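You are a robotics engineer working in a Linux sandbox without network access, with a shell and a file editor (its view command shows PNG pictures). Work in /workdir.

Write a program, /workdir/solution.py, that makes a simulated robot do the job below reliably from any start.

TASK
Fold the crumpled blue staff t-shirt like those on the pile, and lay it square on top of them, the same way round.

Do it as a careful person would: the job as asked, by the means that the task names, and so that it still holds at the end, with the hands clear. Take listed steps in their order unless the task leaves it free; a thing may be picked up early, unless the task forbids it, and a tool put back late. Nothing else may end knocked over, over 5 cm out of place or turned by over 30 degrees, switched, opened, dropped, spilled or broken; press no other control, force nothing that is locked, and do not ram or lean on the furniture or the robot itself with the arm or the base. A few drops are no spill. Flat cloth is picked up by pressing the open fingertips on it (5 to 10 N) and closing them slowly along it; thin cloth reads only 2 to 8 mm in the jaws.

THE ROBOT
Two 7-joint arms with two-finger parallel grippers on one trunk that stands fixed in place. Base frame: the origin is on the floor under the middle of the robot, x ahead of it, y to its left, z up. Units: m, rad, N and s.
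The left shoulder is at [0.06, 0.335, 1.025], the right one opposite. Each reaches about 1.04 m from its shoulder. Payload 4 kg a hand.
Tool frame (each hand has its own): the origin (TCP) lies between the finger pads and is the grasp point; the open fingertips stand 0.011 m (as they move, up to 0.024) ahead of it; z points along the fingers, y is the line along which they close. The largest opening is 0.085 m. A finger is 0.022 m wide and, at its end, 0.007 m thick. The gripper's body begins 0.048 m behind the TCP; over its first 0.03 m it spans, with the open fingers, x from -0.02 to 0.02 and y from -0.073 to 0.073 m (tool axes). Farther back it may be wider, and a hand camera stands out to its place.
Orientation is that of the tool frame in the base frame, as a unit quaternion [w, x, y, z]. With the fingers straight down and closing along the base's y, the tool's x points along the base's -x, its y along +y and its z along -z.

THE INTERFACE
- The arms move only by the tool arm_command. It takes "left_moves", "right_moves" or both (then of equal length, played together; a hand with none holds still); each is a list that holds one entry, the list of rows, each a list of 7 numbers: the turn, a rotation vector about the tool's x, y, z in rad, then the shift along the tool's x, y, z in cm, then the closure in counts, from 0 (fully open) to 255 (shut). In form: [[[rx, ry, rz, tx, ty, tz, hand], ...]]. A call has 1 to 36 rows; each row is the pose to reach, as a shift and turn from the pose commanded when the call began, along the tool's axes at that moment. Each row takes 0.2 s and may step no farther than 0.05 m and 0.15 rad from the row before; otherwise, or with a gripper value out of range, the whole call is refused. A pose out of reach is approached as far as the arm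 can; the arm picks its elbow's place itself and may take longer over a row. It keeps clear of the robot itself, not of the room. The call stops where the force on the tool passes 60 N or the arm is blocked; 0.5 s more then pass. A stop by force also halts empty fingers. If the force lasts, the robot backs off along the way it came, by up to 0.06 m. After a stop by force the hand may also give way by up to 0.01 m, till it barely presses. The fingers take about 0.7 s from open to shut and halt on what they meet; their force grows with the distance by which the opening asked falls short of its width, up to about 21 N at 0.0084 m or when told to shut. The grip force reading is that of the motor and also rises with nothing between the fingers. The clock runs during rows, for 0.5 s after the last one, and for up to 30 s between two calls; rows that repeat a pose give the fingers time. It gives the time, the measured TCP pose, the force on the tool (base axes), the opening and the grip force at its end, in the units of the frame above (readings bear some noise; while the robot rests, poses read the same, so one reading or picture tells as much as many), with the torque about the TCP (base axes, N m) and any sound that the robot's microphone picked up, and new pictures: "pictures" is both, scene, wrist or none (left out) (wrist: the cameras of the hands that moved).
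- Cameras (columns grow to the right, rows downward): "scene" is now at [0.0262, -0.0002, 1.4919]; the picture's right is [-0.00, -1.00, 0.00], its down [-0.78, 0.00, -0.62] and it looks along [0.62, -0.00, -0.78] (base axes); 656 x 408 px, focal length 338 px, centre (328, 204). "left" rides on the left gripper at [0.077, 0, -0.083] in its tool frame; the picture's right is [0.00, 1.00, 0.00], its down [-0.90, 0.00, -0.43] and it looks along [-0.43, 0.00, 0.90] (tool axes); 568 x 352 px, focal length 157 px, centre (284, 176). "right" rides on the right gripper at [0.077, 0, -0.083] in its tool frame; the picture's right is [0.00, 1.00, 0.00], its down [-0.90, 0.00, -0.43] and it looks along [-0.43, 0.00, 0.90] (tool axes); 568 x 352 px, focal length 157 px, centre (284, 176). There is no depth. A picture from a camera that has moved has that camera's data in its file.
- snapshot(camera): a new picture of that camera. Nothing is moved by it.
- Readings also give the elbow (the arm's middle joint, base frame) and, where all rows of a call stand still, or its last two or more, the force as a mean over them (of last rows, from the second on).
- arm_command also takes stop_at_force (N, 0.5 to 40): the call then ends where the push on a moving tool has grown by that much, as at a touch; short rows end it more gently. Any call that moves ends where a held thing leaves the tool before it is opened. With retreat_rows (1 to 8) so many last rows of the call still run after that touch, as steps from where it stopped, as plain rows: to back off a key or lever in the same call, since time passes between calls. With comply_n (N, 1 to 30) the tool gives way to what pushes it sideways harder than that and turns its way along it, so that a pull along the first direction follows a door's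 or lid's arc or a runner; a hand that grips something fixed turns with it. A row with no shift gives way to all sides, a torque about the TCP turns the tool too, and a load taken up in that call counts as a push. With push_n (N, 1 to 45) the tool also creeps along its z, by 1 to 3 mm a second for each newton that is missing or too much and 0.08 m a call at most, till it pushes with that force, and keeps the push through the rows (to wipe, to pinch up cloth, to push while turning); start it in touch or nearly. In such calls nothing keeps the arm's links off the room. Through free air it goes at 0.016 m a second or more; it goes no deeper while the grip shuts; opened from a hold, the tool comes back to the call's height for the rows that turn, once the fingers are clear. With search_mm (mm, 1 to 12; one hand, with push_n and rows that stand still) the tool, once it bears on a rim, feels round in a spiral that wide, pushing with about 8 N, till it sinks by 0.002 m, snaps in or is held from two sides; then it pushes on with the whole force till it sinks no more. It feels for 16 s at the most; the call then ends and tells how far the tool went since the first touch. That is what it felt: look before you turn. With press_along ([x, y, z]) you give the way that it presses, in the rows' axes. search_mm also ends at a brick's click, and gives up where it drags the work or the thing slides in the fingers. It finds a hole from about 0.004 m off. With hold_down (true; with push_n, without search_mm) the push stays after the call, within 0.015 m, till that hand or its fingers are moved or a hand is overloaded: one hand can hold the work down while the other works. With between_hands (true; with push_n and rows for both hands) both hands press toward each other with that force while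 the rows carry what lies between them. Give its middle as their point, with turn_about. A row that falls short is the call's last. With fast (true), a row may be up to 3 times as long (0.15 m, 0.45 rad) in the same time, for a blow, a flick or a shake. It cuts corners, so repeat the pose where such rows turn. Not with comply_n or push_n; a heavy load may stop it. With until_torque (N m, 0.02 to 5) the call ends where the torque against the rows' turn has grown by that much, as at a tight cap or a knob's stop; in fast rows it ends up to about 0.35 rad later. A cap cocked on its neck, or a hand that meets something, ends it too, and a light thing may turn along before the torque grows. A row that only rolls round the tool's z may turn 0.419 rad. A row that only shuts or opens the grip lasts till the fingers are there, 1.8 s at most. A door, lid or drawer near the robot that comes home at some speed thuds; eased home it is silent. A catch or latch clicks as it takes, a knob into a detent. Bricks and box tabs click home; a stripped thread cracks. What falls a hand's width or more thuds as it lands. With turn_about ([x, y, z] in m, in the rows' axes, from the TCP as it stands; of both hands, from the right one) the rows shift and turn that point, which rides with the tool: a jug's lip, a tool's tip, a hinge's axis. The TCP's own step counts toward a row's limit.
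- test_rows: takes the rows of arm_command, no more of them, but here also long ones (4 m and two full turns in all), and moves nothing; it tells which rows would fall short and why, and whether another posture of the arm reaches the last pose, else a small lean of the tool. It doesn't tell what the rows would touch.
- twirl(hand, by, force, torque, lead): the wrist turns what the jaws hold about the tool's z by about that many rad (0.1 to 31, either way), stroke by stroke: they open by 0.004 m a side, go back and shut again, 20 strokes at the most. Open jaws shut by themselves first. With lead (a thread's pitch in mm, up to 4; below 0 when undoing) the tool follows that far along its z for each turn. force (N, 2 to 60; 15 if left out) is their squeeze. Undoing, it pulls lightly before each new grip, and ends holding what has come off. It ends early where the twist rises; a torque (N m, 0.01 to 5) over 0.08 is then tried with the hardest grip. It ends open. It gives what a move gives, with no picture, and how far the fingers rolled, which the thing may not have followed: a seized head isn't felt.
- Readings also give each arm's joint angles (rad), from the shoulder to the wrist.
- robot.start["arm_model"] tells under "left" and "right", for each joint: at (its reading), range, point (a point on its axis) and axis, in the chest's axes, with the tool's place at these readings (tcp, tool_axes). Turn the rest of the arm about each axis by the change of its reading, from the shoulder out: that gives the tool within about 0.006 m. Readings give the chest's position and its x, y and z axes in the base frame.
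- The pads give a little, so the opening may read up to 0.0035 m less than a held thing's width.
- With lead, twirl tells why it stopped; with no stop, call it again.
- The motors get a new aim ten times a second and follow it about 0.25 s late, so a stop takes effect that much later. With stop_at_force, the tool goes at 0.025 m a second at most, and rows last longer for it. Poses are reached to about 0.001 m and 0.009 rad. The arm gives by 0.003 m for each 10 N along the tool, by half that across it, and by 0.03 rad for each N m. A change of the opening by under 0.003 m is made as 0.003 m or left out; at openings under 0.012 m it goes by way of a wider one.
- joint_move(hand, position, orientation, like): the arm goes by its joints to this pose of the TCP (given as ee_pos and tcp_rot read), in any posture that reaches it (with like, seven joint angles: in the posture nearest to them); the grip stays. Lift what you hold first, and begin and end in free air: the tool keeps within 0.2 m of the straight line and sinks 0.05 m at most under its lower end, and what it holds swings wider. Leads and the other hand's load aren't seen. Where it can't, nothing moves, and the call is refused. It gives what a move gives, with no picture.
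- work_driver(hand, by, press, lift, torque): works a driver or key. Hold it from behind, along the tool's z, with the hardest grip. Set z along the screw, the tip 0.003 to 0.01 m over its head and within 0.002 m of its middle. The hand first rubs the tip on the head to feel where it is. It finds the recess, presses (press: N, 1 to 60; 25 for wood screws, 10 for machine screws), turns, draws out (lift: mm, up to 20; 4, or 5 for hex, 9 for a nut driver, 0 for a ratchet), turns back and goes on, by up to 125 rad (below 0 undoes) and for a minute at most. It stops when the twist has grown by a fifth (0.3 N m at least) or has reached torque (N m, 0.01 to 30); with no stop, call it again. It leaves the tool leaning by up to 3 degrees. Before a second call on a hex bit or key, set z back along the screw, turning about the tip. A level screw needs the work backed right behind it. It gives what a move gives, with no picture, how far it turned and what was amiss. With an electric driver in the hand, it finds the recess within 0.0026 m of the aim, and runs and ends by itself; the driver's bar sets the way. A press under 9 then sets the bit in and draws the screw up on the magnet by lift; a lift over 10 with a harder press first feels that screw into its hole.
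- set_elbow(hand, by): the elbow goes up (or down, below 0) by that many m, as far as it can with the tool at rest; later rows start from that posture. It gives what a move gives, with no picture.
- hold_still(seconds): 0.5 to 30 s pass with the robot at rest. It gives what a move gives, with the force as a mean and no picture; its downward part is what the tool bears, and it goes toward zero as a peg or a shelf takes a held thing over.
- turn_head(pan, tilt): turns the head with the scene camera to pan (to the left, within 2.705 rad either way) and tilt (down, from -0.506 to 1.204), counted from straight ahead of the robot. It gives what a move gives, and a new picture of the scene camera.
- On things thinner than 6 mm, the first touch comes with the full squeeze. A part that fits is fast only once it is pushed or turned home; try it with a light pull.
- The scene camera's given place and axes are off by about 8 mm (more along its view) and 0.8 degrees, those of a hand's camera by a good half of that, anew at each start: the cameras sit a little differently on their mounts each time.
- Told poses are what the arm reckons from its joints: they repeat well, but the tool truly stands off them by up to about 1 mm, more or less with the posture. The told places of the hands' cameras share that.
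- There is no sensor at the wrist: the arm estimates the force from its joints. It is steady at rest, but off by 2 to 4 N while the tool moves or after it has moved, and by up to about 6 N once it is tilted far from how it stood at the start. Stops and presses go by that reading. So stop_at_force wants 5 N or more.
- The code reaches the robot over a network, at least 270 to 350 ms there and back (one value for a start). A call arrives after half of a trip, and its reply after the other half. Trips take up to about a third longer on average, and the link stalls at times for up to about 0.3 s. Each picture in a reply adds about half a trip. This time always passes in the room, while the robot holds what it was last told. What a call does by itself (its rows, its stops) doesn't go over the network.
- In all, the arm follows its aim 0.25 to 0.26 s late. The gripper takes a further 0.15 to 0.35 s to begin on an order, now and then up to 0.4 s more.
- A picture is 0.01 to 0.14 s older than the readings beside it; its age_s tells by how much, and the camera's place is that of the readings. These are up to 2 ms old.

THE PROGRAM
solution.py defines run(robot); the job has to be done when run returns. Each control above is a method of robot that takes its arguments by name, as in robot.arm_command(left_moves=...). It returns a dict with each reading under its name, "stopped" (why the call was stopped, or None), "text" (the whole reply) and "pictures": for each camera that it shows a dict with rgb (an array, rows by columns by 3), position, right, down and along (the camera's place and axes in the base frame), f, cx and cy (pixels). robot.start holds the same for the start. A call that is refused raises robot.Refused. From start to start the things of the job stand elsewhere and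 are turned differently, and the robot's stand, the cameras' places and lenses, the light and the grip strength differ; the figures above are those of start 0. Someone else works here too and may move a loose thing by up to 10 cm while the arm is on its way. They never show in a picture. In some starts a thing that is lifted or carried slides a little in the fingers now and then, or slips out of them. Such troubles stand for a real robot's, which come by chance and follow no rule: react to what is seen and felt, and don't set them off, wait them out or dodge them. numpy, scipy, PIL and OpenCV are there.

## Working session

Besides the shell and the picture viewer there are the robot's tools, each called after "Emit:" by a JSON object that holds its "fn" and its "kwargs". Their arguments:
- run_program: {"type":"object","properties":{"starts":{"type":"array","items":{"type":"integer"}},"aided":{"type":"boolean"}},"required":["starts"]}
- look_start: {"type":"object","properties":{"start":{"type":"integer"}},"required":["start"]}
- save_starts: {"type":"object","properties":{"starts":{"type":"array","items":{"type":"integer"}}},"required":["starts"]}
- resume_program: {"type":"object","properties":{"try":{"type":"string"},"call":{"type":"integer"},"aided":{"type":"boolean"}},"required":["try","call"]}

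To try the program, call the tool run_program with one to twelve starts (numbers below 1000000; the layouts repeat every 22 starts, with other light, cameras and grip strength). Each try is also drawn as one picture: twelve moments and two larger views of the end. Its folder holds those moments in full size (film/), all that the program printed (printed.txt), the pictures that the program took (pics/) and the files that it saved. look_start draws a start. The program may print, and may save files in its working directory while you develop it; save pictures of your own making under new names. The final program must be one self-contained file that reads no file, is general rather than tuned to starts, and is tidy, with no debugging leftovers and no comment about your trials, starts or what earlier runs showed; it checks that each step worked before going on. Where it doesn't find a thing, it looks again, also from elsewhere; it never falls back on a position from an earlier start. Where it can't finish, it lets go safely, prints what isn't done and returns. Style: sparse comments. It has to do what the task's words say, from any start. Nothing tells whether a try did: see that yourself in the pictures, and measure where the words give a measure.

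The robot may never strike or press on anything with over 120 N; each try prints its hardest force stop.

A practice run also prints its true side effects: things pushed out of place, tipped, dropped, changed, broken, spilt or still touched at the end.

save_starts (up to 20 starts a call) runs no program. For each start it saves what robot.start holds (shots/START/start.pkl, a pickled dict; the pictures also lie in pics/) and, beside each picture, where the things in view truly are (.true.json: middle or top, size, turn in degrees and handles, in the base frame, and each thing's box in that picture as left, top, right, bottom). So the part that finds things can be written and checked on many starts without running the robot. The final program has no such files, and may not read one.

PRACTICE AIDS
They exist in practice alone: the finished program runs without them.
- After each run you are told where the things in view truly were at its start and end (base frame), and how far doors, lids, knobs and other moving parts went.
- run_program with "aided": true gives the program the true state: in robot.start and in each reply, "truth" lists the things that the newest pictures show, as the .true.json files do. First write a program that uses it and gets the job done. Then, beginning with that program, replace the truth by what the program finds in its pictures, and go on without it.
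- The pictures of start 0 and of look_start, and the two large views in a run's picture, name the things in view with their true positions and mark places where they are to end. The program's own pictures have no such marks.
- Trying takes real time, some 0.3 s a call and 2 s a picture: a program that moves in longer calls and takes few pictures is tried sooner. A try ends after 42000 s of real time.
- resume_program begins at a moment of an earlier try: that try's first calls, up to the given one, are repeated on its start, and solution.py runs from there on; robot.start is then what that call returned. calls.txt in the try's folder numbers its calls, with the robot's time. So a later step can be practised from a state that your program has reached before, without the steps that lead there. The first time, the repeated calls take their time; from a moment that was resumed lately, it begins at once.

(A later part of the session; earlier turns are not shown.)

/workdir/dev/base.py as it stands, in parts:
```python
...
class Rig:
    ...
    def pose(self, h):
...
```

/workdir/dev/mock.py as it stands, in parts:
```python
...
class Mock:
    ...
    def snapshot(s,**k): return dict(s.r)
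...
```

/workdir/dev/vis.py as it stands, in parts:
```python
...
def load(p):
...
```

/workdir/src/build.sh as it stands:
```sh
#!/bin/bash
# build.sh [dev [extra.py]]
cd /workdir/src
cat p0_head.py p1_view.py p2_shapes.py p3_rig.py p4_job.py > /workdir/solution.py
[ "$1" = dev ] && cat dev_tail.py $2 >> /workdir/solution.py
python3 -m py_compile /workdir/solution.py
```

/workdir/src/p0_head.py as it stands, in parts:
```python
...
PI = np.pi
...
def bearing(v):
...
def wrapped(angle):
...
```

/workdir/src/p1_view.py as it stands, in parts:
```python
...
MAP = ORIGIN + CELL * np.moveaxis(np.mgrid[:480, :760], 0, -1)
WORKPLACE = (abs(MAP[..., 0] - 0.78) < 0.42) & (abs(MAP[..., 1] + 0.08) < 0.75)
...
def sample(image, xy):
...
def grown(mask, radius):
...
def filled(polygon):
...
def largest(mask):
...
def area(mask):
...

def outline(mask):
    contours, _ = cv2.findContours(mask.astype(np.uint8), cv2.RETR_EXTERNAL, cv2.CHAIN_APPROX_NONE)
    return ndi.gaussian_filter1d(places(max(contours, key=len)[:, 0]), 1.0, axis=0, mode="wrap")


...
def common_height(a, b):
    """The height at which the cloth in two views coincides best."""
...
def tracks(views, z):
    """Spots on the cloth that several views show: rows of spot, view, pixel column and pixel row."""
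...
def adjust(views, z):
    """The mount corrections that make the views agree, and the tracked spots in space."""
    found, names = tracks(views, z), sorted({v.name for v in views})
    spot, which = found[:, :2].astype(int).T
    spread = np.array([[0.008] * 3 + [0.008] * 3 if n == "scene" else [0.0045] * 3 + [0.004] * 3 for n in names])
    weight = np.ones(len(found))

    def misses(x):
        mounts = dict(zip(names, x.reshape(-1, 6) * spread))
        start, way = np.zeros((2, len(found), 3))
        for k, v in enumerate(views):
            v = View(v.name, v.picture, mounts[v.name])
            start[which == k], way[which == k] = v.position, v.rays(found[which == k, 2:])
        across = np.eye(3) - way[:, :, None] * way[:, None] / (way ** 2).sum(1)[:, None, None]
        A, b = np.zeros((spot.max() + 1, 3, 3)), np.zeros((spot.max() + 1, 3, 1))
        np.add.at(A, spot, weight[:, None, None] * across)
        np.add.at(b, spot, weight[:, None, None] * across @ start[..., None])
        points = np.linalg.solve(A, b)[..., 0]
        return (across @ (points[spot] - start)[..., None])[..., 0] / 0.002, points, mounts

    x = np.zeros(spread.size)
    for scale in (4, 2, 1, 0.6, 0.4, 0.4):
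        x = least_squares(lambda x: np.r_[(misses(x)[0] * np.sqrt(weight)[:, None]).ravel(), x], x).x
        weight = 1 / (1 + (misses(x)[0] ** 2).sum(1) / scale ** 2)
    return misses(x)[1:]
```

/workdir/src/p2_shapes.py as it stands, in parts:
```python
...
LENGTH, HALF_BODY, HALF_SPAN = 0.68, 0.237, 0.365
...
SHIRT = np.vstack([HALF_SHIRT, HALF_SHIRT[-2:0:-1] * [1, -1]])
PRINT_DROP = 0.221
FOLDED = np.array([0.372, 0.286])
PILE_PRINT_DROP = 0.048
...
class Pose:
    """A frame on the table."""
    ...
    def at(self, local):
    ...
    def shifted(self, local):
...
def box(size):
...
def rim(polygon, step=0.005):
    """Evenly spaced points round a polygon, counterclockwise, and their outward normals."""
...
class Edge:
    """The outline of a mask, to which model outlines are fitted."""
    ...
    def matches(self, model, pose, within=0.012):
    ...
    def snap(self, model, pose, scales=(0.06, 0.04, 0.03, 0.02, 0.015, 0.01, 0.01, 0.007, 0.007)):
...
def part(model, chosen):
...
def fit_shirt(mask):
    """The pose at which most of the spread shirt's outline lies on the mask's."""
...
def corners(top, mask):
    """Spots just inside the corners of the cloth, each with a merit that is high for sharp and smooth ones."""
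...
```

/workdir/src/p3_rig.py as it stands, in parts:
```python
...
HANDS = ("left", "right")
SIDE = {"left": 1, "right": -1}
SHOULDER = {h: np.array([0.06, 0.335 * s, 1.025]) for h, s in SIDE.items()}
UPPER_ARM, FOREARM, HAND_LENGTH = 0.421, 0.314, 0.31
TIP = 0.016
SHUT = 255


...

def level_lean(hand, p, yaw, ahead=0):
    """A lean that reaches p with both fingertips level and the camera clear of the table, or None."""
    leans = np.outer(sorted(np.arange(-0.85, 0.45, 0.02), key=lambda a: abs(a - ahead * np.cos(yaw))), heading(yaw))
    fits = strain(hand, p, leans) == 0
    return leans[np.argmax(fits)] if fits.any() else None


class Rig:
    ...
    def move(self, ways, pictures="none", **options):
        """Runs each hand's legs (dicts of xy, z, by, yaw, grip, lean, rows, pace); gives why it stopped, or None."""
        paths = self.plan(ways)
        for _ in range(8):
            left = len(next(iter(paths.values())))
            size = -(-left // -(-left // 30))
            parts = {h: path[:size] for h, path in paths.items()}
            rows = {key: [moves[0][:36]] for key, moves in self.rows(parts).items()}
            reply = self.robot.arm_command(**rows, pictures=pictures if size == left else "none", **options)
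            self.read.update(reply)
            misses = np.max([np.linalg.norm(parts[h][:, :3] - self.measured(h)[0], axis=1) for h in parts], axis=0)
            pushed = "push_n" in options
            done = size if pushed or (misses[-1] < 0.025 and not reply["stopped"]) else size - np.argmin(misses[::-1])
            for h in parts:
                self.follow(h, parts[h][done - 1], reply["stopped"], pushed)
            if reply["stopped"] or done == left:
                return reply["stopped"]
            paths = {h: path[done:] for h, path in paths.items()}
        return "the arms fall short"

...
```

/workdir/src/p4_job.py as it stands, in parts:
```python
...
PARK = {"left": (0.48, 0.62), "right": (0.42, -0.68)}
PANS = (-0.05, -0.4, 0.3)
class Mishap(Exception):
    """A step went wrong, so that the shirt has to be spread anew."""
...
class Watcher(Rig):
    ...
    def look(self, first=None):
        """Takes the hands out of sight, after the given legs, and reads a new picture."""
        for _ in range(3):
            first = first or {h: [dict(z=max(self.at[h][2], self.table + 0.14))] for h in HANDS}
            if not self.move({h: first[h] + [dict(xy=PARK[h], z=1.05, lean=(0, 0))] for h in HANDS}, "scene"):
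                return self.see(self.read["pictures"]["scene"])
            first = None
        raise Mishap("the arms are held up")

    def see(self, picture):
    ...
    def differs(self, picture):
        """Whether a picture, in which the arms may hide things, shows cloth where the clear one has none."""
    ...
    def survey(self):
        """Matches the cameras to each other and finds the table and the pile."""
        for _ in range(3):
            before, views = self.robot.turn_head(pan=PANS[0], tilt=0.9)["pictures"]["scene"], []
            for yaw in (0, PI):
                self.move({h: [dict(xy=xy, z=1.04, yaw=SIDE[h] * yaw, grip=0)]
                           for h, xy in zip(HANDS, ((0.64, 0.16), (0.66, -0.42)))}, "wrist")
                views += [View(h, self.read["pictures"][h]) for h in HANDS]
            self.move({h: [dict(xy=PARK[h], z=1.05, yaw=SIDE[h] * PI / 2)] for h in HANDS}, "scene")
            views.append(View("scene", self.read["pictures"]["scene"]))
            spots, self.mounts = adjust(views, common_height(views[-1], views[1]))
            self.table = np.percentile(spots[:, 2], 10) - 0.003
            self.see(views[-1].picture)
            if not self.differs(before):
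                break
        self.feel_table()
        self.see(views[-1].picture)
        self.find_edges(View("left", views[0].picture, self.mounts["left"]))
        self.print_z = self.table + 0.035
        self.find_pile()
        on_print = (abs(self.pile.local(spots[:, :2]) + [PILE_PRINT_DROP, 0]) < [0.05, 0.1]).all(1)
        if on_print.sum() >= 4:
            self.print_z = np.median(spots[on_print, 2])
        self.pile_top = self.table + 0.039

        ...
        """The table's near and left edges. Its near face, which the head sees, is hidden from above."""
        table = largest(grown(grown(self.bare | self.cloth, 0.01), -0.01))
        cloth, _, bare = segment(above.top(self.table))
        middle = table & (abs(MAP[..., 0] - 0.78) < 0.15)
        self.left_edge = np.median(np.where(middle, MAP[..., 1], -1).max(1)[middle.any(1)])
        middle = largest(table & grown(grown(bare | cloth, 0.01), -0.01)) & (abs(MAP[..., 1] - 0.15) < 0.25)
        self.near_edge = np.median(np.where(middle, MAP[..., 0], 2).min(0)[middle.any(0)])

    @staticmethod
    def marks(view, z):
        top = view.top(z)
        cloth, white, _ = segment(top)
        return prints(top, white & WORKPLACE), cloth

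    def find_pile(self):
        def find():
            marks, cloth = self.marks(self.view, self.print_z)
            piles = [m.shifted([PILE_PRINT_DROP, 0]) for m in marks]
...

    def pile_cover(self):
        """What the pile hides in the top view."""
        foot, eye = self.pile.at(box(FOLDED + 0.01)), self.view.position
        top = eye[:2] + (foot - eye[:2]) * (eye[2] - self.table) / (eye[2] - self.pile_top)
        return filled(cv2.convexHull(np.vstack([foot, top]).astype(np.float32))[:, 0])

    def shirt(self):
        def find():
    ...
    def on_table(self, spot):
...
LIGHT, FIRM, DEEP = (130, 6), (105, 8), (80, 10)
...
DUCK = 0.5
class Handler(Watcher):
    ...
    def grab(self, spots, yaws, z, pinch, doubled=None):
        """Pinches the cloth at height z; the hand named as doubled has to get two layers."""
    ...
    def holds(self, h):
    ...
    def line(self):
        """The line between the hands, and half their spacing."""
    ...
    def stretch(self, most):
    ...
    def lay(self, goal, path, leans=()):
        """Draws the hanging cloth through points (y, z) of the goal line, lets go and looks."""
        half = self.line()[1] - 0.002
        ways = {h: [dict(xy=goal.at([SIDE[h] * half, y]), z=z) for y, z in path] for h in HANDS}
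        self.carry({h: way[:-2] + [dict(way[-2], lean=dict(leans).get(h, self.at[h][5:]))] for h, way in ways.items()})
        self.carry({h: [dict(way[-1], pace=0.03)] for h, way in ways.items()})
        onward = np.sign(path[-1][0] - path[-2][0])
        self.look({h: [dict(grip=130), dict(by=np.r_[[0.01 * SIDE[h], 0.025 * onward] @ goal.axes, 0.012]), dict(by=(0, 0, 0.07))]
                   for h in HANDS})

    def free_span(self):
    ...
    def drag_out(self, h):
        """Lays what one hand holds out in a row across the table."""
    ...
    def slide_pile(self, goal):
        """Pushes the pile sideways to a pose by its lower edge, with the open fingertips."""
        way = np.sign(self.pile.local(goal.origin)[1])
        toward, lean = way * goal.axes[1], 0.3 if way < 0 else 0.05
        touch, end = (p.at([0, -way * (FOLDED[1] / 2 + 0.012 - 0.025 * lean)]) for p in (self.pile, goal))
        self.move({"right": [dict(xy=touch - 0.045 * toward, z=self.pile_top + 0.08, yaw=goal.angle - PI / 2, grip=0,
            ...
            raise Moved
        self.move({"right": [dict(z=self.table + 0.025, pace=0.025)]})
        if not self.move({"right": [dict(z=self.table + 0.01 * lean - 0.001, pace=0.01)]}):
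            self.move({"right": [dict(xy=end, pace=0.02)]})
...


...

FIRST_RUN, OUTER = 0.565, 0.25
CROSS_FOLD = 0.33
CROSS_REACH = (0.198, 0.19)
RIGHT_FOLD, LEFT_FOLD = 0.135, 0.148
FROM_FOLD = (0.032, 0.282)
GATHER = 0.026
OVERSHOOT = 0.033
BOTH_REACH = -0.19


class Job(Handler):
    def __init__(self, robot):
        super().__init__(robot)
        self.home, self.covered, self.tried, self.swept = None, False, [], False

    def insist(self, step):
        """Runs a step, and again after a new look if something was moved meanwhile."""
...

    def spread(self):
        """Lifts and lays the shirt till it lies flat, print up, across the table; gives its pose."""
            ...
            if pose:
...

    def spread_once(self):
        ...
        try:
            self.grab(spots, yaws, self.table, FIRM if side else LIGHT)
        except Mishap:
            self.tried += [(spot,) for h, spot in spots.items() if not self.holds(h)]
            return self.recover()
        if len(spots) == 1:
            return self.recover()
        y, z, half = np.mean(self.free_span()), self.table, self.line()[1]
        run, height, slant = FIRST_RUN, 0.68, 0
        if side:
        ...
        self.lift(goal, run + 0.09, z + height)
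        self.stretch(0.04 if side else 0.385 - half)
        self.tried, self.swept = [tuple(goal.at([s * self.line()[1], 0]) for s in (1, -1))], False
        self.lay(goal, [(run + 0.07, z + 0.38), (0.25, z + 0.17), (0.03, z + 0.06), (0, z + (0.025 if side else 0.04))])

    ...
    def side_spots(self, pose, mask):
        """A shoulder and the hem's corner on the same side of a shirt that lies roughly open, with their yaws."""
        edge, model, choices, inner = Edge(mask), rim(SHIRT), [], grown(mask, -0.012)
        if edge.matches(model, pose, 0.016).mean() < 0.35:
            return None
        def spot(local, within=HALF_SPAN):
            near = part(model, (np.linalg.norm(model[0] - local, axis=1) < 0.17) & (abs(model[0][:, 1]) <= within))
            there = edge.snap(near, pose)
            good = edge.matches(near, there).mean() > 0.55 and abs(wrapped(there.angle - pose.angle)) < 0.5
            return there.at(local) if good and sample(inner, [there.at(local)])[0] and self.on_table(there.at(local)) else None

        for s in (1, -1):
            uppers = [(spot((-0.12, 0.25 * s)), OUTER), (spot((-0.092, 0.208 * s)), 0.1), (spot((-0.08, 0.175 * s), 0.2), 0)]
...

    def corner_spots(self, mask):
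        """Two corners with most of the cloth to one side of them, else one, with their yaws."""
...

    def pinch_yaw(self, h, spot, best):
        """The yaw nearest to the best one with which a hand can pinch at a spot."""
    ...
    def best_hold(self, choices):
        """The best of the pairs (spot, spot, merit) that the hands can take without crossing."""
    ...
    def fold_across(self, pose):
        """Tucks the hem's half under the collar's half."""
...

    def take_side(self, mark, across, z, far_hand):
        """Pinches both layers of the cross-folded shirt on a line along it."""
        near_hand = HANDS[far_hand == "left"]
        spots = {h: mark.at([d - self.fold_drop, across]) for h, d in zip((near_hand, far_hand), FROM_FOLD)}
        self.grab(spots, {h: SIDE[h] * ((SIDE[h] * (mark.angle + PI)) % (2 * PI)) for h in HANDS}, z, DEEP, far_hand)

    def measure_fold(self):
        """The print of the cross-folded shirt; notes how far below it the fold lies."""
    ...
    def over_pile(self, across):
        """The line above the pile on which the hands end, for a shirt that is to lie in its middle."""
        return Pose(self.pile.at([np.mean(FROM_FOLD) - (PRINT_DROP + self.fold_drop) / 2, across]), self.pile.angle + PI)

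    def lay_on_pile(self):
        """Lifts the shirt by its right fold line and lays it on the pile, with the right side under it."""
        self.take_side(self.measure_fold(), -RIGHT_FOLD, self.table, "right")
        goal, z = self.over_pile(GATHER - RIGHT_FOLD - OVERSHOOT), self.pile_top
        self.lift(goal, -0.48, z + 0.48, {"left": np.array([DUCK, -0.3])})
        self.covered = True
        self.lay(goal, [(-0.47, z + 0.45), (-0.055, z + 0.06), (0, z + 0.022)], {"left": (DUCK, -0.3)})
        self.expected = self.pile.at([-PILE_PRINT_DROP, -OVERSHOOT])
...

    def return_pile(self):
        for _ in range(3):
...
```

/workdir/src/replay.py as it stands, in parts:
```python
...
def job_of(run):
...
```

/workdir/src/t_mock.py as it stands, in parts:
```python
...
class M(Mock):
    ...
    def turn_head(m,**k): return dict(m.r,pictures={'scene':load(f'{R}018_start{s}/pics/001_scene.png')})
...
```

View /workdir/pics/t.png

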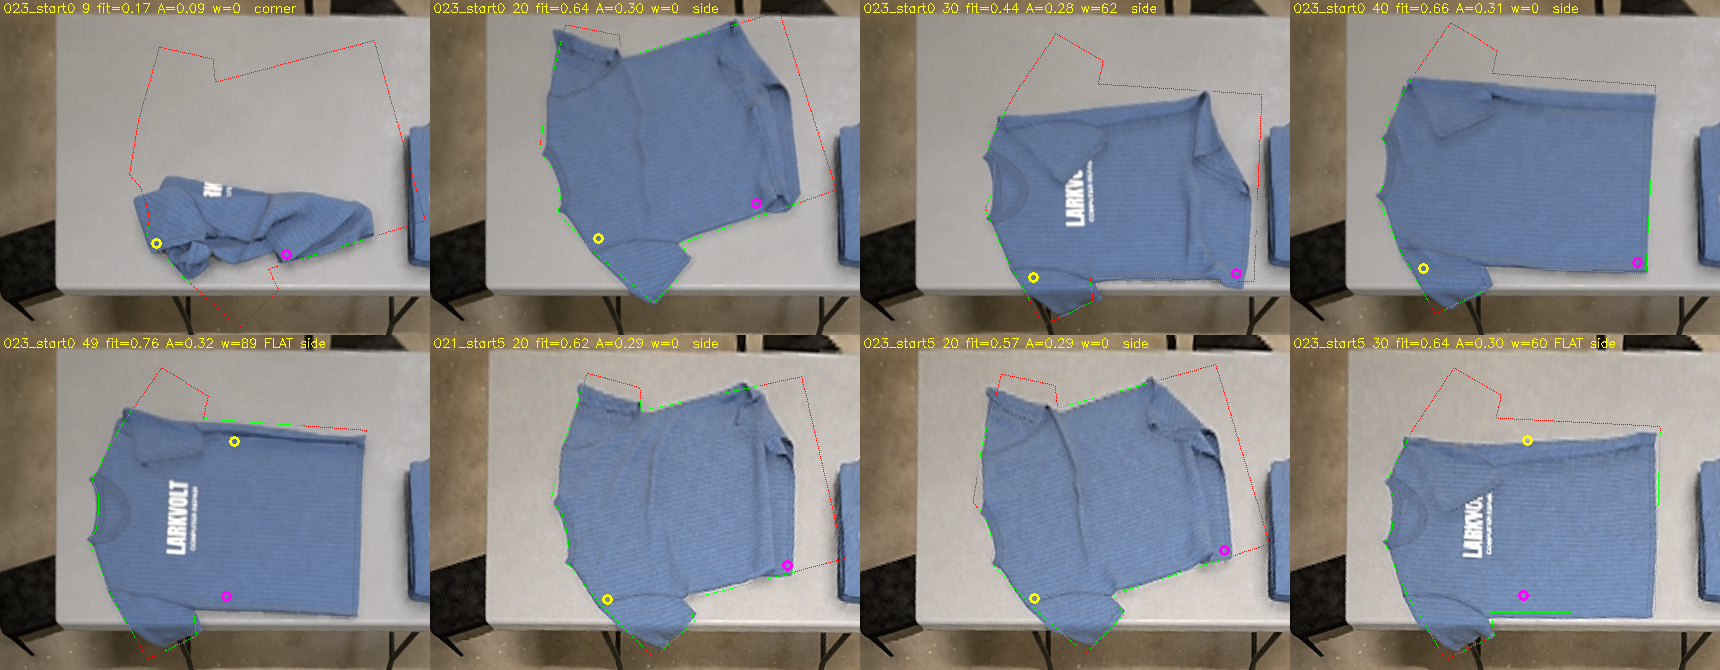

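```bash
cd /workdir/src; cat > /tmp/dbg.py <<'EOF'
import sys; sys.path.insert(0,'/workdir/src')
from replay import *
for r,p in (('023_start0',20),('023_start0',30),('021_start5',20),('023_start5',20),('021_start0',20),('020_start3',20),('020_start0',20)):
    run='/workdir/runs/'+r; j=job_of(run)
    try: j.see(load(f'{run}/pics/{p:03d}_scene.png'))
    except Exception as e: print(r,'no'); continue
    m=j.shirt(); pose=fit_shirt(m); edge=Edge(m); model=rim(SHIRT); inner=grown(m,-0.012)
    s=1 if pose.at([0,0.2])[0]<pose.at([0,-0.2])[0] else -1
    print(r,p,pose.origin,np.degrees(pose.angle))
    for local,within in (((-0.12,0.25*s),HALF_SPAN),((-0.092,0.208*s),HALF_SPAN),((0.024-LENGTH,0.21*s),HALF_SPAN)):
        near=part(model,(np.linalg.norm(model[0]-local,axis=1)<0.17)&(abs(model[0][:,1])<=within))
        there=edge.snap(near,pose)
        print('   ',local,round(edge.matches(near,there).mean(),2),round(wrapped(there.angle-pose.angle),2),there.at(local),sample(inner,[there.at(local)]),j.on_table(there.at(local)))
    print('    corners',[(np.round(pose.local(q),3).tolist(),round(v,2)) for q,v in corners(j.top,m)])
EOF
python3 /tmp/dbg.py; ls /workdir/runs/021_start0/pics /workdir/runs/020_start3/pics | grep scene.png | tr '\n' ' '
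```

```text
023_start0 20 [0.74  0.352] 107.71000823620311
    (-0.12, 0.25) 0.88 -0.07 [0.536 0.172] [1.] True
    (-0.092, 0.208) 0.99 -0.11 [0.57  0.207] [1.] True
    (-0.656, 0.21) 0.86 -0.16 [ 0.699 -0.257] [0.] True
    corners [([-0.256, 0.28], np.float64(-0.38)), ([-0.544, 0.226], np.float64(-1.67)), ([-0.555, -0.224], np.float64(-0.63)), ([-0.145, -0.327], np.float32(-0.46)), ([-0.032, -0.07], np.float64(-0.75)), ([-0.028, 0.073], np.float64(-0.59)), ([-0.162, 0.344], np.float64(-0.58))]
023_start0 30 [0.757 0.333] 87.58313351411192
    (-0.12, 0.25) 0.74 0.05 [0.506 0.216] [1.] True
    (-0.092, 0.208) 0.67 -0.03 [0.549 0.251] [1.] True
    (-0.656, 0.21) 1.0 -0.05 [ 0.514 -0.291] [1.] True
    corners [([-0.273, 0.278], np.float32(-0.56)), ([-0.634, 0.232], np.float64(-0.26)), ([-0.53, -0.207], np.float32(-0.91)), ([-0.043, -0.132], np.float64(-0.58)), ([-0.016, -0.049], np.float64(-0.77)), ([-0.031, 0.101], np.float64(-0.77)), ([-0.208, 0.316], np.float64(-1.04))]
021_start5 20 [0.711 0.328] 103.2213925313277
    (-0.12, 0.25) 0.86 0.05 [0.497 0.156] [1.] False
    (-0.092, 0.208) 0.74 -0.08 [0.538 0.205] [1.] True
    (-0.656, 0.21) 0.91 -0.13 [ 0.622 -0.245] [0.824] True
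    corners [([-0.262, 0.277], np.float64(-0.46)), ([-0.527, 0.221], np.float64(-0.54)), ([-0.524, -0.231], np.float64(-1.3)), ([-0.247, -0.252], np.float64(-1.1)), ([-0.148, -0.312], np.float32(-0.29)), ([-0.027, -0.064], np.float64(-0.92)), ([-0.023, 0.081], np.float64(-0.7)), ([-0.186, 0.321], np.float64(-0.93))]
023_start5 20 [0.705 0.343] 106.70547571783244
    (-0.12, 0.25) 0.84 0.03 [0.498 0.159] [1.] False
    (-0.092, 0.208) 0.72 -0.12 [0.54  0.211] [1.] True
    (-0.656, 0.21) 0.95 -0.12 [ 0.661 -0.263] [1.] True
    corners [([-0.259, 0.284], np.float64(-0.39)), ([-0.563, 0.219], np.float64(-0.57)), ([-0.506, -0.224], np.float64(-0.65)), ([-0.132, -0.309], np.float32(-0.3)), ([-0.027, 0.08], np.float64(-0.65)), ([-0.183, 0.323], np.float64(-1.07))]
021_start0 20 [0.704 0.356] 104.18653221586838
    (-0.12, 0.25) 0.76 0.03 [0.492 0.175] [1.] False
    (-0.092, 0.208) 0.59 0.3 [0.481 0.157] [1.] False
    (-0.656, 0.21) 0.97 -0.03 [ 0.644 -0.275] [1.] True
    corners [([-0.269, 0.284], np.float64(-0.55)), ([-0.592, 0.219], np.float64(-0.99)), ([-0.529, -0.219], np.float64(-0.29)), ([-0.225, -0.252], np.float64(-1.37)), ([-0.126, -0.314], np.float32(-0.5)), ([-0.098, -0.188], np.float32(-0.15)), ([-0.17, -0.065], np.float64(-0.77)), ([-0.107, 0.004], np.float32(-0.46)), ([-0.054, 0.158], np.float32(-0.65)), ([-0.199, 0.321], np.float64(-0.89))]
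020_start3 no
020_start0 no
000_scene.png 001_scene.png 005_scene.png 009_scene.png 010_scene.png 016_scene.png 017_scene.png 018_scene.png 023_scene.png 024_scene.png 025_scene.png 026_scene.png 031_scene.png 032_scene.png 033_scene.png 034_scene.png 038_scene.png 039_scene.png 044_scene.png 045_scene.png 046_scene.png 047_scene.png 052_scene.png 053_scene.png 054_scene.png 055_scene.png 056_scene.png 057_scene.png 000_scene.png 001_scene.png 005_scene.png 009_scene.png 010_scene.png 019_scene.png 020_scene.png 025_scene.png 029_scene.png 030_scene.png 035_scene.png 038_scene.png 039_scene.png 044_scene.png 045_scene.png 050_scene.png 053_scene.png 054_scene.png 058_scene.png 061_scene.png 062_scene.png 070_scene.png 075_scene.png 076_scene.png 080_scene.png 
```

```bash
cd /workdir/dev; cat tops.py | head -40; Z=0.745 BOX="(0.5,1.1,-0.4,0.0)" python3 tops.py 3 0.0008 023_start0:20 023_start5:20 021_start5:20; cd ..; python3 dev/lg.py 023_start5 'grab|lift|stretch|slide' | head -40 | cut -c1-170
```

```text
import sys,glob,os
from vis import *
# tops.py cols res run:pic,pic ... ; a pic with ! is shown raw
cols=int(sys.argv[1]); res=float(sys.argv[2]); ims=[]
for a in sys.argv[3:]:
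    r,ps=a.split(':'); run=glob.glob(f'/workdir/runs/{r}*')[0]
    for p in ps.split(','):
        raw=p.endswith('!'); p=p.rstrip('!')
        f=f'{run}/pics/{p}.png' if '_' in p else f'{run}/pics/{int(p):03d}_scene.png'
        box=eval(os.environ.get('BOX','(0.38,1.2,-0.45,0.66)'))
        t=top(load(f),z=float(os.environ.get('Z',0.742)),x=box[:2],y=box[2:],res=res)
        if raw: t=cv2.resize(load(f)['rgb'],t.shape[1::-1],interpolation=cv2.INTER_CUBIC)
        cv2.putText(t,f'{r} {p}',(40,t.shape[0]-6),0,0.45,(255,0,255),1); ims.append(t)
while len(ims)%cols: ims.append(ims[0]*0)
Image.fromarray(np.vstack([np.hstack(ims[i:i+cols]) for i in range(0,len(ims),cols)])).save('/workdir/pics/t.png')
# /workdir/runs/023_start5/printed.txt
[grab] t=29.8 | l [0.611 0.259 0.841] e=1/4 F=[-1. 0. 1.] g=42.0 | r [ 0.626 -0.064 0.843] e=2/7 F=[-0. 2. -2.] g=41.7
[grab] t=31.7 | l [0.612 0.259 0.753] e=3/10 F=[-1. 0. 7.] g=42.3 | r [ 0.627 -0.063 0.754] e=4/8 F=[-0. 0. 2.] g=41.7
[grab] t=35.0 | l [0.611 0.259 0.755] e=0/12 F=[-1. -3. 6.] g=3.1 | r [ 0.628 -0.064 0.755] e=0/10 F=[ 3. -0. 6.] g=3.9
[lift] t=40.0 | l [0.387 0.241 1.418] e=4/7 F=[-2. -3. -2.] g=3.1 | r [ 0.389 -0.093 1.413] e=8/4 F=[-2. 2. -0.] g=3.6
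[stretch] t=44.0 stop 15 (left hand): F was asked; the | l [0.39 0.302 1.421] e=0/10 F=[ 0. -6. 1.] g=3.1 | r [ 0.39 -0.154 1.421] e=0/6 F=[ 0. 5. -1.] g=3.6
[grab] t=60.9 | l [0.543 0.214 0.838] e=5/9 F=[ 0. -0. 0.] g=51.2 | r [ 0.663 -0.265 0.84 ] e=3/5 F=[-1. 2. -2.] g=51.2
[grab] t=63.8 | l [0.54 0.212 0.75 ] e=1/8 F=[-0. -2. 1.] g=49.3 | r [ 0.661 -0.263 0.751] e=1/5 F=[ 1. 1. -4.] g=49.3
[grab] t=71.3 | l [0.541 0.211 0.75 ] e=0/10 F=[ 0. -1. 8.] g=3.1 | r [ 0.664 -0.262 0.75 ] e=0/16 F=[1. 2. 7.] g=4.5
[lift] t=75.5 | l [0.379 0.267 1.353] e=6/13 F=[-0. -3. -1.] g=3.1 | r [ 0.398 -0.227 1.35 ] e=8/3 F=[ 0. 2. -3.] g=3.9
[stretch] t=78.9 | l [0.378 0.311 1.357] e=1/6 F=[-2. -4. 0.] g=3.1 | r [ 0.402 -0.267 1.358] e=1/3 F=[ 0. 4. -2.] g=3.9
[grab] t=114.6 | l [0.934 0.054 0.843] e=2/6 F=[-2. -2. 0.] g=49.3 | r [0.55 0.066 0.842] e=4/4 F=[ 0. 1. -4.] g=49.3
[grab] t=116.5 | l [0.934 0.052 0.756] e=1/4 F=[-1. -3. 2.] g=49.3 | r [0.546 0.066 0.75 ] e=1/4 F=[-0. 1. -5.] g=49.3
[grab] t=123.3 | l [0.938 0.053 0.756] e=0/6 F=[-1. -3. 8.] g=4.5 | r [0.545 0.068 0.75 ] e=0/15 F=[-1. -0. 10.] g=6.4
[lift] t=128.3 | l [0.905 0.484 1.116] e=10/7 F=[-1. -2. 1.] g=4.5 | r [0.501 0.482 1.117] e=9/8 F=[0. 1. 0.] g=4.8
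[stretch] t=131.1 stop 4 (left hand): F was asked; the c | l [0.917 0.485 1.126] e=0/9 F=[-4. -4. 1.] g=4.5 | r [0.487 0.485 1.125] e=0/9 F=[ 1. 1. -0.] g=3.1
[slide_pile] t=145.8 | r [ 0.71 -0.7  0.859] e=2/9 F=[-1. 1. -2.] g=85.1
[slide_pile] t=147.7 | r [ 0.71 -0.703 0.765] e=1/7 F=[-1. 1. -4.] g=85.1
[slide_pile] t=149.1 | r [ 0.71 -0.704 0.74 ] e=1/4 F=[-0. 0. -3.] g=85.1
[slide_pile] t=153.6 | r [ 0.707 -0.344 0.741] e=3/5 F=[-1. 0. -1.] g=85.1
[grab] t=166.7 | r [0.551 0.035 0.843] e=4/5 F=[ 0. 2. -4.] g=58.5 | l [0.551 0.284 0.84 ] e=1/3 F=[-0. -1. -1.] g=58.5
[grab] t=168.7 | r [0.555 0.035 0.75 ] e=1/5 F=[-1. 1. -1.] g=58.5 | l [0.551 0.283 0.75 ] e=2/2 F=[ 0. -1. 1.] g=58.5
[grab] t=175.8 | r [0.556 0.037 0.752] e=0/7 F=[-2. 2. 10.] g=6.4 | l [0.554 0.282 0.752] e=0/5 F=[-2. -2. 10.] g=6.7
[lift] t=180.7 | l [ 0.791 -0.139 1.287] e=6/1 F=[-6. -4. 1.] g=6.4 | r [ 0.541 -0.144 1.28 ] e=12/8 F=[ 3. -1. -3.] g=5.3
[grab] t=203.6 | l [0.545 0.081 0.843] e=2/8 F=[-0. -2. 1.] g=58.5 | r [0.79 0.089 0.842] e=4/3 F=[-2. 0. -2.] g=58.8
[grab] t=205.2 | l [0.543 0.082 0.753] e=0/9 F=[-2. -1. 1.] g=58.0 | r [0.793 0.089 0.756] e=2/5 F=[-0. -1. -0.] g=59.1
[grab] t=208.5 | l [0.545 0.08 0.756] e=0/13 F=[-2. -3. 10.] g=6.7 | r [0.797 0.09 0.756] e=0/14 F=[-1. 2. 10.] g=7.3
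[lift] t=212.0 | l [0.517 0.141 1.255] e=6/3 F=[ 2. -2. 1.] g=6.4 | r [0.777 0.154 1.248] e=12/12 F=[-4. 2. -0.] g=6.4
[grab] t=237.6 | l [ 0.546 -0.088 0.881] e=2/3 F=[-1. -2. 1.] g=58.5 | r [ 0.792 -0.078 0.879] e=2/11 F=[-0. 1. -3.] g=59.9
[grab] t=239.9 | l [ 0.545 -0.088 0.793] e=1/2 F=[-0. -1. 1.] g=58.5 | r [ 0.794 -0.077 0.791] e=1/10 F=[-1. 2. -2.] g=55.7
[grab] t=244.4 | l [ 0.546 -0.089 0.795] e=0/7 F=[-2. -2. 10.] g=3.6 | r [ 0.794 -0.074 0.792] e=0/17 F=[-2. 4. 10.] g=3.6
[grab] t=246.1 | r [ 0.792 -0.078 0.806] e=14/8 F=[-2. 2. -3.] g=65.2
[grab] t=247.3 | r [ 0.794 -0.075 0.791] e=1/8 F=[-2. 2. -3.] g=65.2
[grab] t=250.9 | r [ 0.798 -0.074 0.793] e=0/2 F=[-1. -1. 12.] g=7.3
[lift] t=257.8 | l [ 0.55 -0.291 1.019] e=6/7 F=[ 1. -2. 1.] g=3.6 | r [ 0.812 -0.274 1.01 ] e=14/13 F=[-3. 3. -3.] g=6.4
[slide_pile] t=276.2 | r [0.685 0.004 0.858] e=2/4 F=[-0. 2. -4.] g=85.1
[slide_pile] t=278.2 | r [0.686 0.003 0.767] e=2/4 F=[ 2. 2. -3.] g=85.1
[slide_pile] t=279.7 | r [0.685 0.003 0.743] e=1/3 F=[ 1. 2. -2.] g=85.1
[slide_pile] t=284.3 | r [ 0.703 -0.355 0.75 ] e=8/5 F=[0. 4. 5.] g=87.1
```

View /workdir/pics/t.png

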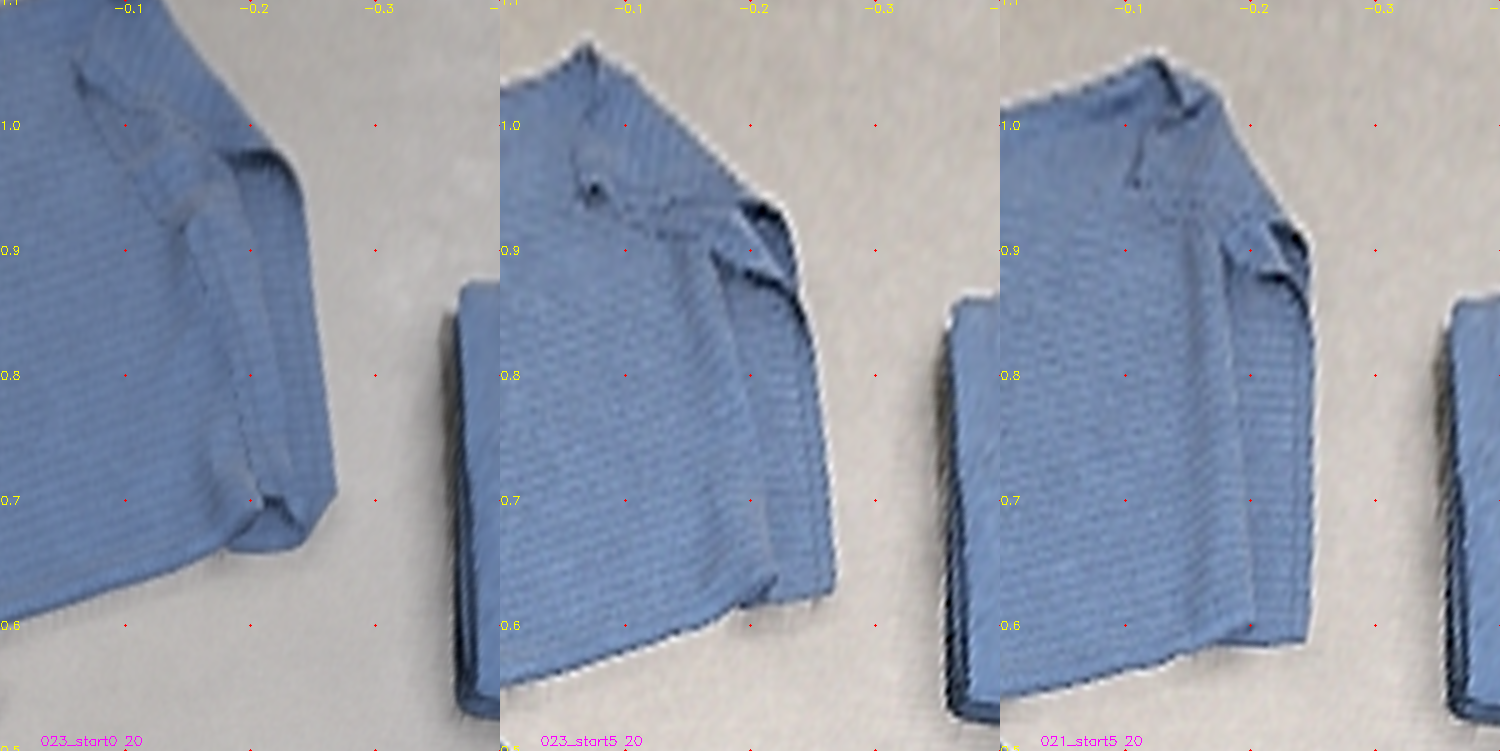

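```bash
cd /workdir/src; python3 - <<'EOF'
import re
def sub(path, old, new):
    s=open(path).read(); assert s.count(old)==1, (path, old, s.count(old)); open(path,'w').write(s.replace(old,new))

# ---- rig
sub('p3_rig.py','''            self.read.update(reply)
''','''            self.read = {**self.read, "pictures": {}, **reply}
''')
sub('p3_rig.py','''    @staticmethod
    def turn_of(''','''    def picture(self, camera):
        return self.read["pictures"].get(camera) or self.robot.snapshot(camera=camera)["pictures"][camera]

    @staticmethod
    def turn_of(''')
sub('p3_rig.py','''TIP = 0.016
''','''TIP = 0.016
REACH = 1.03
''')
sub('p3_rig.py','''def level_lean(''','''def farthest(hand, y, z):
    """The largest x that a hand reaches at this y and z."""
    return SHOULDER[hand][0] + np.sqrt(REACH ** 2 - ((SHOULDER[hand][1:] - (y, z)) ** 2).sum())


def level_lean(''')

# ---- view
sub('p1_view.py','''def outline(mask):''','''def nearest_in(mask, xy):
    return MAP[mask][np.argmin(np.linalg.norm(MAP[mask] - xy, axis=1))]


def outline(mask):''')
sub('p1_view.py','''    """The mount corrections that make the views agree, and the tracked spots in space."""
    found, names = tracks(views, z), sorted({v.name for v in views})
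''','''    """The tracked spots in space, and the mount corrections that make the views agree."""
    found, names = tracks(views, z), sorted({v.name for v in views})
    if len(found) < 30:
        return None
''')

P='p4_job.py'
s=open(P).read()
s=re.sub(r'self\.read\["pictures"\]\[("scene"|h)\]', r'self.picture(\1)', s)
open(P,'w').write(s)

sub(P,'''        for _ in range(3):
            before, views = self.robot.turn_head(pan=PANS[0], tilt=0.9)["pictures"]["scene"], []
            for yaw in (0, PI):
                self.move({h: [dict(xy=xy, z=1.04, yaw=SIDE[h] * yaw, grip=0)]
                           for h, xy in zip(HANDS, ((0.64, 0.16), (0.66, -0.42)))}, "wrist")
''','''        for aside in (0, 0.08, -0.08, 0):
            before, views = self.robot.turn_head(pan=PANS[0], tilt=0.9)["pictures"]["scene"], []
            for yaw in (0, PI):
                self.move({h: [dict(xy=(x, y + aside), z=1.04, yaw=SIDE[h] * yaw, grip=0)]
                           for h, (x, y) in zip(HANDS, ((0.64, 0.16), (0.66, -0.42)))}, "wrist")
''')
sub(P,'''            spots, self.mounts = adjust(views, common_height(views[-1], views[1]))
            self.table = np.percentile(spots[:, 2], 10) - 0.003
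            self.see(views[-1].picture)
            if not self.differs(before):
                break
''','''            found = adjust(views, common_height(views[-1], views[1]))
            if found:
                spots, self.mounts = found
                self.table = np.percentile(spots[:, 2], 10) - 0.003
                self.see(views[-1].picture)
                if not self.differs(before):
                    break
        else:
            raise Mishap("the cameras show no shirts at rest")
''')
sub(P,'''    def pile_cover(self):''','''    def check_pile(self):
        """Finds the pile anew if it no longer fills its place; the shirt may hide its print."""
        if sample(self.cloth, self.pile.at(rim(box(FOLDED - 0.03))[0])).mean() < 0.95:
            self.find_pile()

    def pile_cover(self):''')

sub(P,'''        self.look({h: [dict(grip=130), dict(by=np.r_[[0.01 * SIDE[h], 0.025 * onward] @ goal.axes, 0.012]), dict(by=(0, 0, 0.07))]
                   for h in HANDS})
''','''        self.look({h: [dict(grip=130), dict(by=np.r_[[0.01 * SIDE[h], 0.025 * onward] @ goal.axes, 0.012]),
                       dict(by=(-0.025, 0, 0.045) if h in dict(leans) else (0, 0, 0.08))] for h in HANDS})
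''')
sub(P,'''dict(z=self.table + 0.01 * lean - 0.001, pace=0.01)''','''dict(z=self.table - 0.001, pace=0.01)''')

sub(P,'''FIRST_RUN, OUTER = 0.565, 0.25
CROSS_FOLD = 0.33
''','''FIRST_RUN = 0.555
CROSS_FOLD = 0.319
''')
sub(P,'''FROM_FOLD = (0.032, 0.282)
''','''FROM_FOLD, FROM_HEM = 0.032, 0.042
''')
sub(P,'''        self.home, self.covered, self.tried, self.swept = None, False, [], False
''','''        self.home, self.covered, self.under, self.tried, self.swept = None, False, None, [], False
''')
sub(P,'''        self.find_pile()
        mask = self.shirt()
        pose = fit_shirt(mask)''','''        self.check_pile()
        mask = self.shirt()
        pose = fit_shirt(mask)''')
sub(P,'''        self.stretch(0.04 if side else 0.385 - half)
        self.tried, self.swept = [tuple(goal.at([s * self.line()[1], 0]) for s in (1, -1))], False
''','''        self.stretch(0.05 if side else max(0.385 - half, 0.02))
        ends = {h: goal.at([SIDE[h] * self.line()[1], 0]) for h in HANDS}
        beyond = max(0, *(p[0] - farthest(h, p[1], z + 0.04) for h, p in ends.items()))
        goal, run = goal.shifted([0, beyond]), run - beyond
        self.tried, self.swept = [tuple(ends.values())], False
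''')
sub(P,'''[], grown(mask, -0.012)
        if edge''','''[], grown(mask, -0.016)
        if edge''')
sub(P,'''            there = edge.snap(near, pose)
            good = edge.matches(near, there).mean() > 0.55 and abs(wrapped(there.angle - pose.angle)) < 0.5
            return there.at(local) if good and sample(inner, [there.at(local)])[0] and self.on_table(there.at(local)) else None
''','''            there = edge.snap(near, pose)
            p = nearest_in(inner, there.at(local))
            good = edge.matches(near, there).mean() > 0.55 and abs(wrapped(there.angle - pose.angle)) < 0.5
            return p if good and np.linalg.norm(p - there.at(local)) < 0.04 and self.on_table(p) else None
''')
sub(P,'OUTER)','0.25)')
sub(P,'''        spots = {h: mark.at([d - self.fold_drop, across]) for h, d in zip((near_hand, far_hand), FROM_FOLD)}
''','''        spots = {h: mark.at([x, across]) for h, x in zip((near_hand, far_hand), self.side_holds())}
''')
sub(P,'''    def take_side(self''','''    def side_holds(self):
        """How far above the print the hands take a side: by the cross fold, and short of the hem's end."""
        hem = LENGTH - PRINT_DROP - 2 * self.fold_drop
        return FROM_FOLD - self.fold_drop, hem - FROM_HEM

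    def take_side(self''')
sub(P,'''        return Pose(self.pile.at([np.mean(FROM_FOLD) - (PRINT_DROP + self.fold_drop) / 2, across]), self.pile.angle + PI)
''','''        return Pose(self.pile.at([np.mean(self.side_holds()) - (PRINT_DROP - self.fold_drop) / 2, across]), self.pile.angle + PI)
''')
sub(P,'''        self.take_side(self.measure_fold(), -RIGHT_FOLD''','''        self.check_pile()
        self.take_side(self.measure_fold(), -RIGHT_FOLD''')
sub(P,'''        self.covered = True
''','''        self.covered, self.under = True, None
''')
sub(P,'''{"left": np.array([DUCK, -0.3])})
        self.lay(goal, [(0.215''','''{"left": np.array([DUCK + 0.1, -0.4])})
        self.lay(goal, [(0.215''')

s=open(P).read()
s=s[:s.index('    def return_pile(self):')]+'''    def inspect(self):
        """Checks from above that the shirt lies square on the pile, which is followed by the shirt's print."""
        mark, cloth = self.mark(self.pile_top + 0.025, self.pile.at([-PILE_PRINT_DROP, 0]))
        self.under = self.under or Pose(mark.local(self.pile.origin), self.pile.angle - mark.angle)
        self.pile = Pose(mark.at(self.under.origin), mark.angle + self.under.angle)
        off = self.under.origin - [(PRINT_DROP - self.fold_drop) / 2, 0]
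        beyond = cloth & filled(self.pile.at(box(FOLDED + 0.12))) & ~filled(self.pile.at(box(FOLDED + 0.056)))
        if abs(off).max() > 0.028 or abs(self.under.angle) > 0.14 or area(beyond) > 0.0003:
            raise Mishap("the shirt does not lie square on the pile")

    def return_pile(self, find):
        for _ in range(4):
            find()
            if self.home is None or abs(self.pile.local(self.home.origin)[1]) < 0.012:
                return
            self.slide_pile(self.home)
            self.pile = self.home
        raise Mishap("the pile would not slide back")

    def recover(self):
        """Puts down what is still held, clear of the pile."""
        keep = next((h for h in HANDS if self.holds(h)), None)
        self.move({h: [dict(grip=60), dict(z=max(self.at[h][2], self.pile_top + 0.1)), dict(xy=PARK[h], z=1.05, lean=(0, 0))]
                   for h in HANDS if h != keep})
        if keep:
            self.drag_out(keep)
        self.look()

    def uncover_pile(self):
        """Draws the shirt off the pile and out of the way of the hand that slides it."""
        self.tried = []
        for x, y in itertools.product((0.13, 0, -0.12), (0.09, -0.09)):
            mask = largest(self.cloth & WORKPLACE & ~grown(self.pile_cover(), 0.01))
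            on_pile = area(mask) < 0.03
            if not on_pile and not (mask & grown(self.pile_cover(), 0.05)).any():
                self.covered = False
                return
            spots, yaws = self.single_hold([self.pile.at([x, y])] if on_pile else [p for p, _ in self.free_corners(mask)])
            self.try_grab(spots, yaws, self.pile_top if on_pile else self.table, FIRM)
            self.recover()
        raise Mishap("the shirt would not come off the pile")

    def start_over(self):
        self.recover()
        if self.home:
            self.insist(self.uncover_pile)
            self.insist(lambda: self.return_pile(self.find_pile))
            self.home = None

    def fold(self):
        self.insist(lambda: self.fold_across(self.spread()))
        for step in (self.fetch_pile, self.turn_collar_away, self.lay_on_pile, self.fold_left_side):
            self.insist(step)
        self.insist(lambda: self.return_pile(self.inspect))
        self.look()

    def give_up(self):
        """Lets go of the shirt and puts the pile back as well as may be."""
        self.recover()
        self.insist(lambda: self.return_pile(self.check_pile))


def run(robot):
    job, trouble = Job(robot), (Mishap, robot.Refused)
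    try:
        job.survey()
    except trouble as why:
        print("Not done: the shirt is untouched, as", why)
        return
    for attempt in range(ATTEMPTS):
        try:
            job.start_over() if attempt else job.look()
            job.fold()
            print("Done: the shirt lies folded on the pile.")
            return
        except trouble as why:
            print(f"Attempt {attempt + 1} failed:", why)
    print("Not done: the shirt does not lie neatly folded on the pile.")
    try:
        job.give_up()
    except trouble as why:
        print("Nor is the pile surely back in its place:", why)
'''
open(P,'w').write(s)
sub(P,'''BOTH_REACH = -0.19
''','''BOTH_REACH = -0.19
ATTEMPTS = 4
''')
sub(P,'''        try:
            self.grab(spots, yaws, self.table, FIRM if side else LIGHT)
        except Mishap:
            self.tried += [(spot,) for h, spot in spots.items() if not self.holds(h)]
            return self.recover()
        if len(spots) == 1:
            return self.recover()
''','''        if not self.try_grab(spots, yaws, self.table, FIRM if side else LIGHT) or len(spots) == 1:
            return self.recover()
''')
sub(P,'''    def spread(self):''','''    def try_grab(self, spots, yaws, z, pinch):
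        """Whether a grab worked; spots where it did not are not tried again."""
        try:
            self.grab(spots, yaws, z, pinch)
        except Mishap:
            self.tried += [(spot,) for h, spot in spots.items() if not self.holds(h)]
            return False
        return True

    def spread(self):''')
s=open(P).read()
a,b=s.index('    def corner_spots(self, mask):'),s.index('    def pinch_yaw(')
s=s[:a]+'''    def free_corners(self, mask):
        """The corners on the table where no pinch has failed, the best first."""
        failed = [t[0] for t in self.tried if len(t) == 1]
        return sorted((c for c in corners(self.top, mask) if self.on_table(c[0])
                       and all(np.linalg.norm(c[0] - p) > 0.03 for p in failed)), key=lambda c: -c[1])

    def corner_spots(self, mask):
        """Two corners with most of the cloth to one side of them, else one, with their yaws."""
        found, cloth, choices = self.free_corners(mask), MAP[mask][::7], []
        for (a, p), (b, q) in itertools.combinations(found, 2):
            apart = np.linalg.norm(a - b)
            share = (Pose(a, bearing(b - a)).local(cloth)[:, 1] > 0).mean()
            repeat = any(len(t) == 2 and cKDTree(t).query([a, b])[0].max() < 0.1 for t in self.tried)
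            if apart > 0.22:
                choices.append((a, b, p + q - 3 * min(share, 1 - share) - 2 * (a + b)[0] - 6 * max(0.32 - apart, 0) - 3 * repeat))
        return self.best_hold(choices) or self.single_hold([p for p, _ in found] + list(filter(self.on_table, cloth[::20])))

    def single_hold(self, spots):
        """The first of the spots that a hand can take, with its yaw."""
        for p in spots:
            h = HANDS[int(p[1] < 0.05)]
            yaw = self.pinch_yaw(h, p, SIDE[h] * PI / 2)
            if yaw is not None:
                return {h: p}, {h: yaw}
        raise Mishap("no part of the shirt is within reach")

'''+s[b:]
open(P,'w').write(s)
EOF
./build.sh dev; python3 replay.py 023_start0:9,20,30,40,49 021_start5:20 023_start5:20,30 2>&1 | tail -8; grep -n "fold_drop" p4_job.py
```

```text
023_start0 9 fit=0.17 A=0.09 w=0  corner [0.686 0.304] 106 {'left': array([0.589, 0.258]), 'right': array([ 0.563, -0.067])}
023_start0 20 fit=0.64 A=0.30 w=0  side [0.74  0.352] 108 {'left': array([0.538, 0.173]), 'right': array([ 0.703, -0.25 ])}
023_start0 30 fit=0.44 A=0.28 w=62  side [0.757 0.333] 88 {'left': array([0.505, 0.215]), 'right': array([ 0.515, -0.292])}
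023_start0 40 fit=0.66 A=0.31 w=0  side [0.786 0.426] 87 {'left': array([0.528, 0.315]), 'right': array([ 0.542, -0.22 ])}
023_start0 49 fit=0.76 A=0.32 w=89 FLAT side [0.76  0.422] 87 {'left': array([0.932, 0.052]), 'right': array([0.545, 0.071])}
021_start5 20 fit=0.62 A=0.29 w=0  side [0.711 0.328] 103 {'left': array([0.538, 0.205]), 'right': array([ 0.623, -0.242])}
023_start5 20 fit=0.57 A=0.29 w=0  side [0.705 0.343] 107 {'left': array([0.54 , 0.213]), 'right': array([ 0.66 , -0.262])}
023_start5 30 fit=0.64 A=0.30 w=60 FLAT side [0.756 0.41 ] 88 {'left': array([0.935, 0.043]), 'right': array([0.547, 0.054])}
440:        hem = LENGTH - PRINT_DROP - 2 * self.fold_drop
441:        return FROM_FOLD - self.fold_drop, hem - FROM_HEM
454:        self.fold_drop = depth[0] + 0.001 * np.median(inside.cumprod(1).sum(1))
455:        if abs(PRINT_DROP + self.fold_drop - (LENGTH - CROSS_FOLD)) > 0.03:
472:        return Pose(self.pile.at([np.mean(self.side_holds()) - (PRINT_DROP - self.fold_drop) / 2, across]), self.pile.angle + PI)
498:        off = self.under.origin - [(PRINT_DROP - self.fold_drop) / 2, 0]
```

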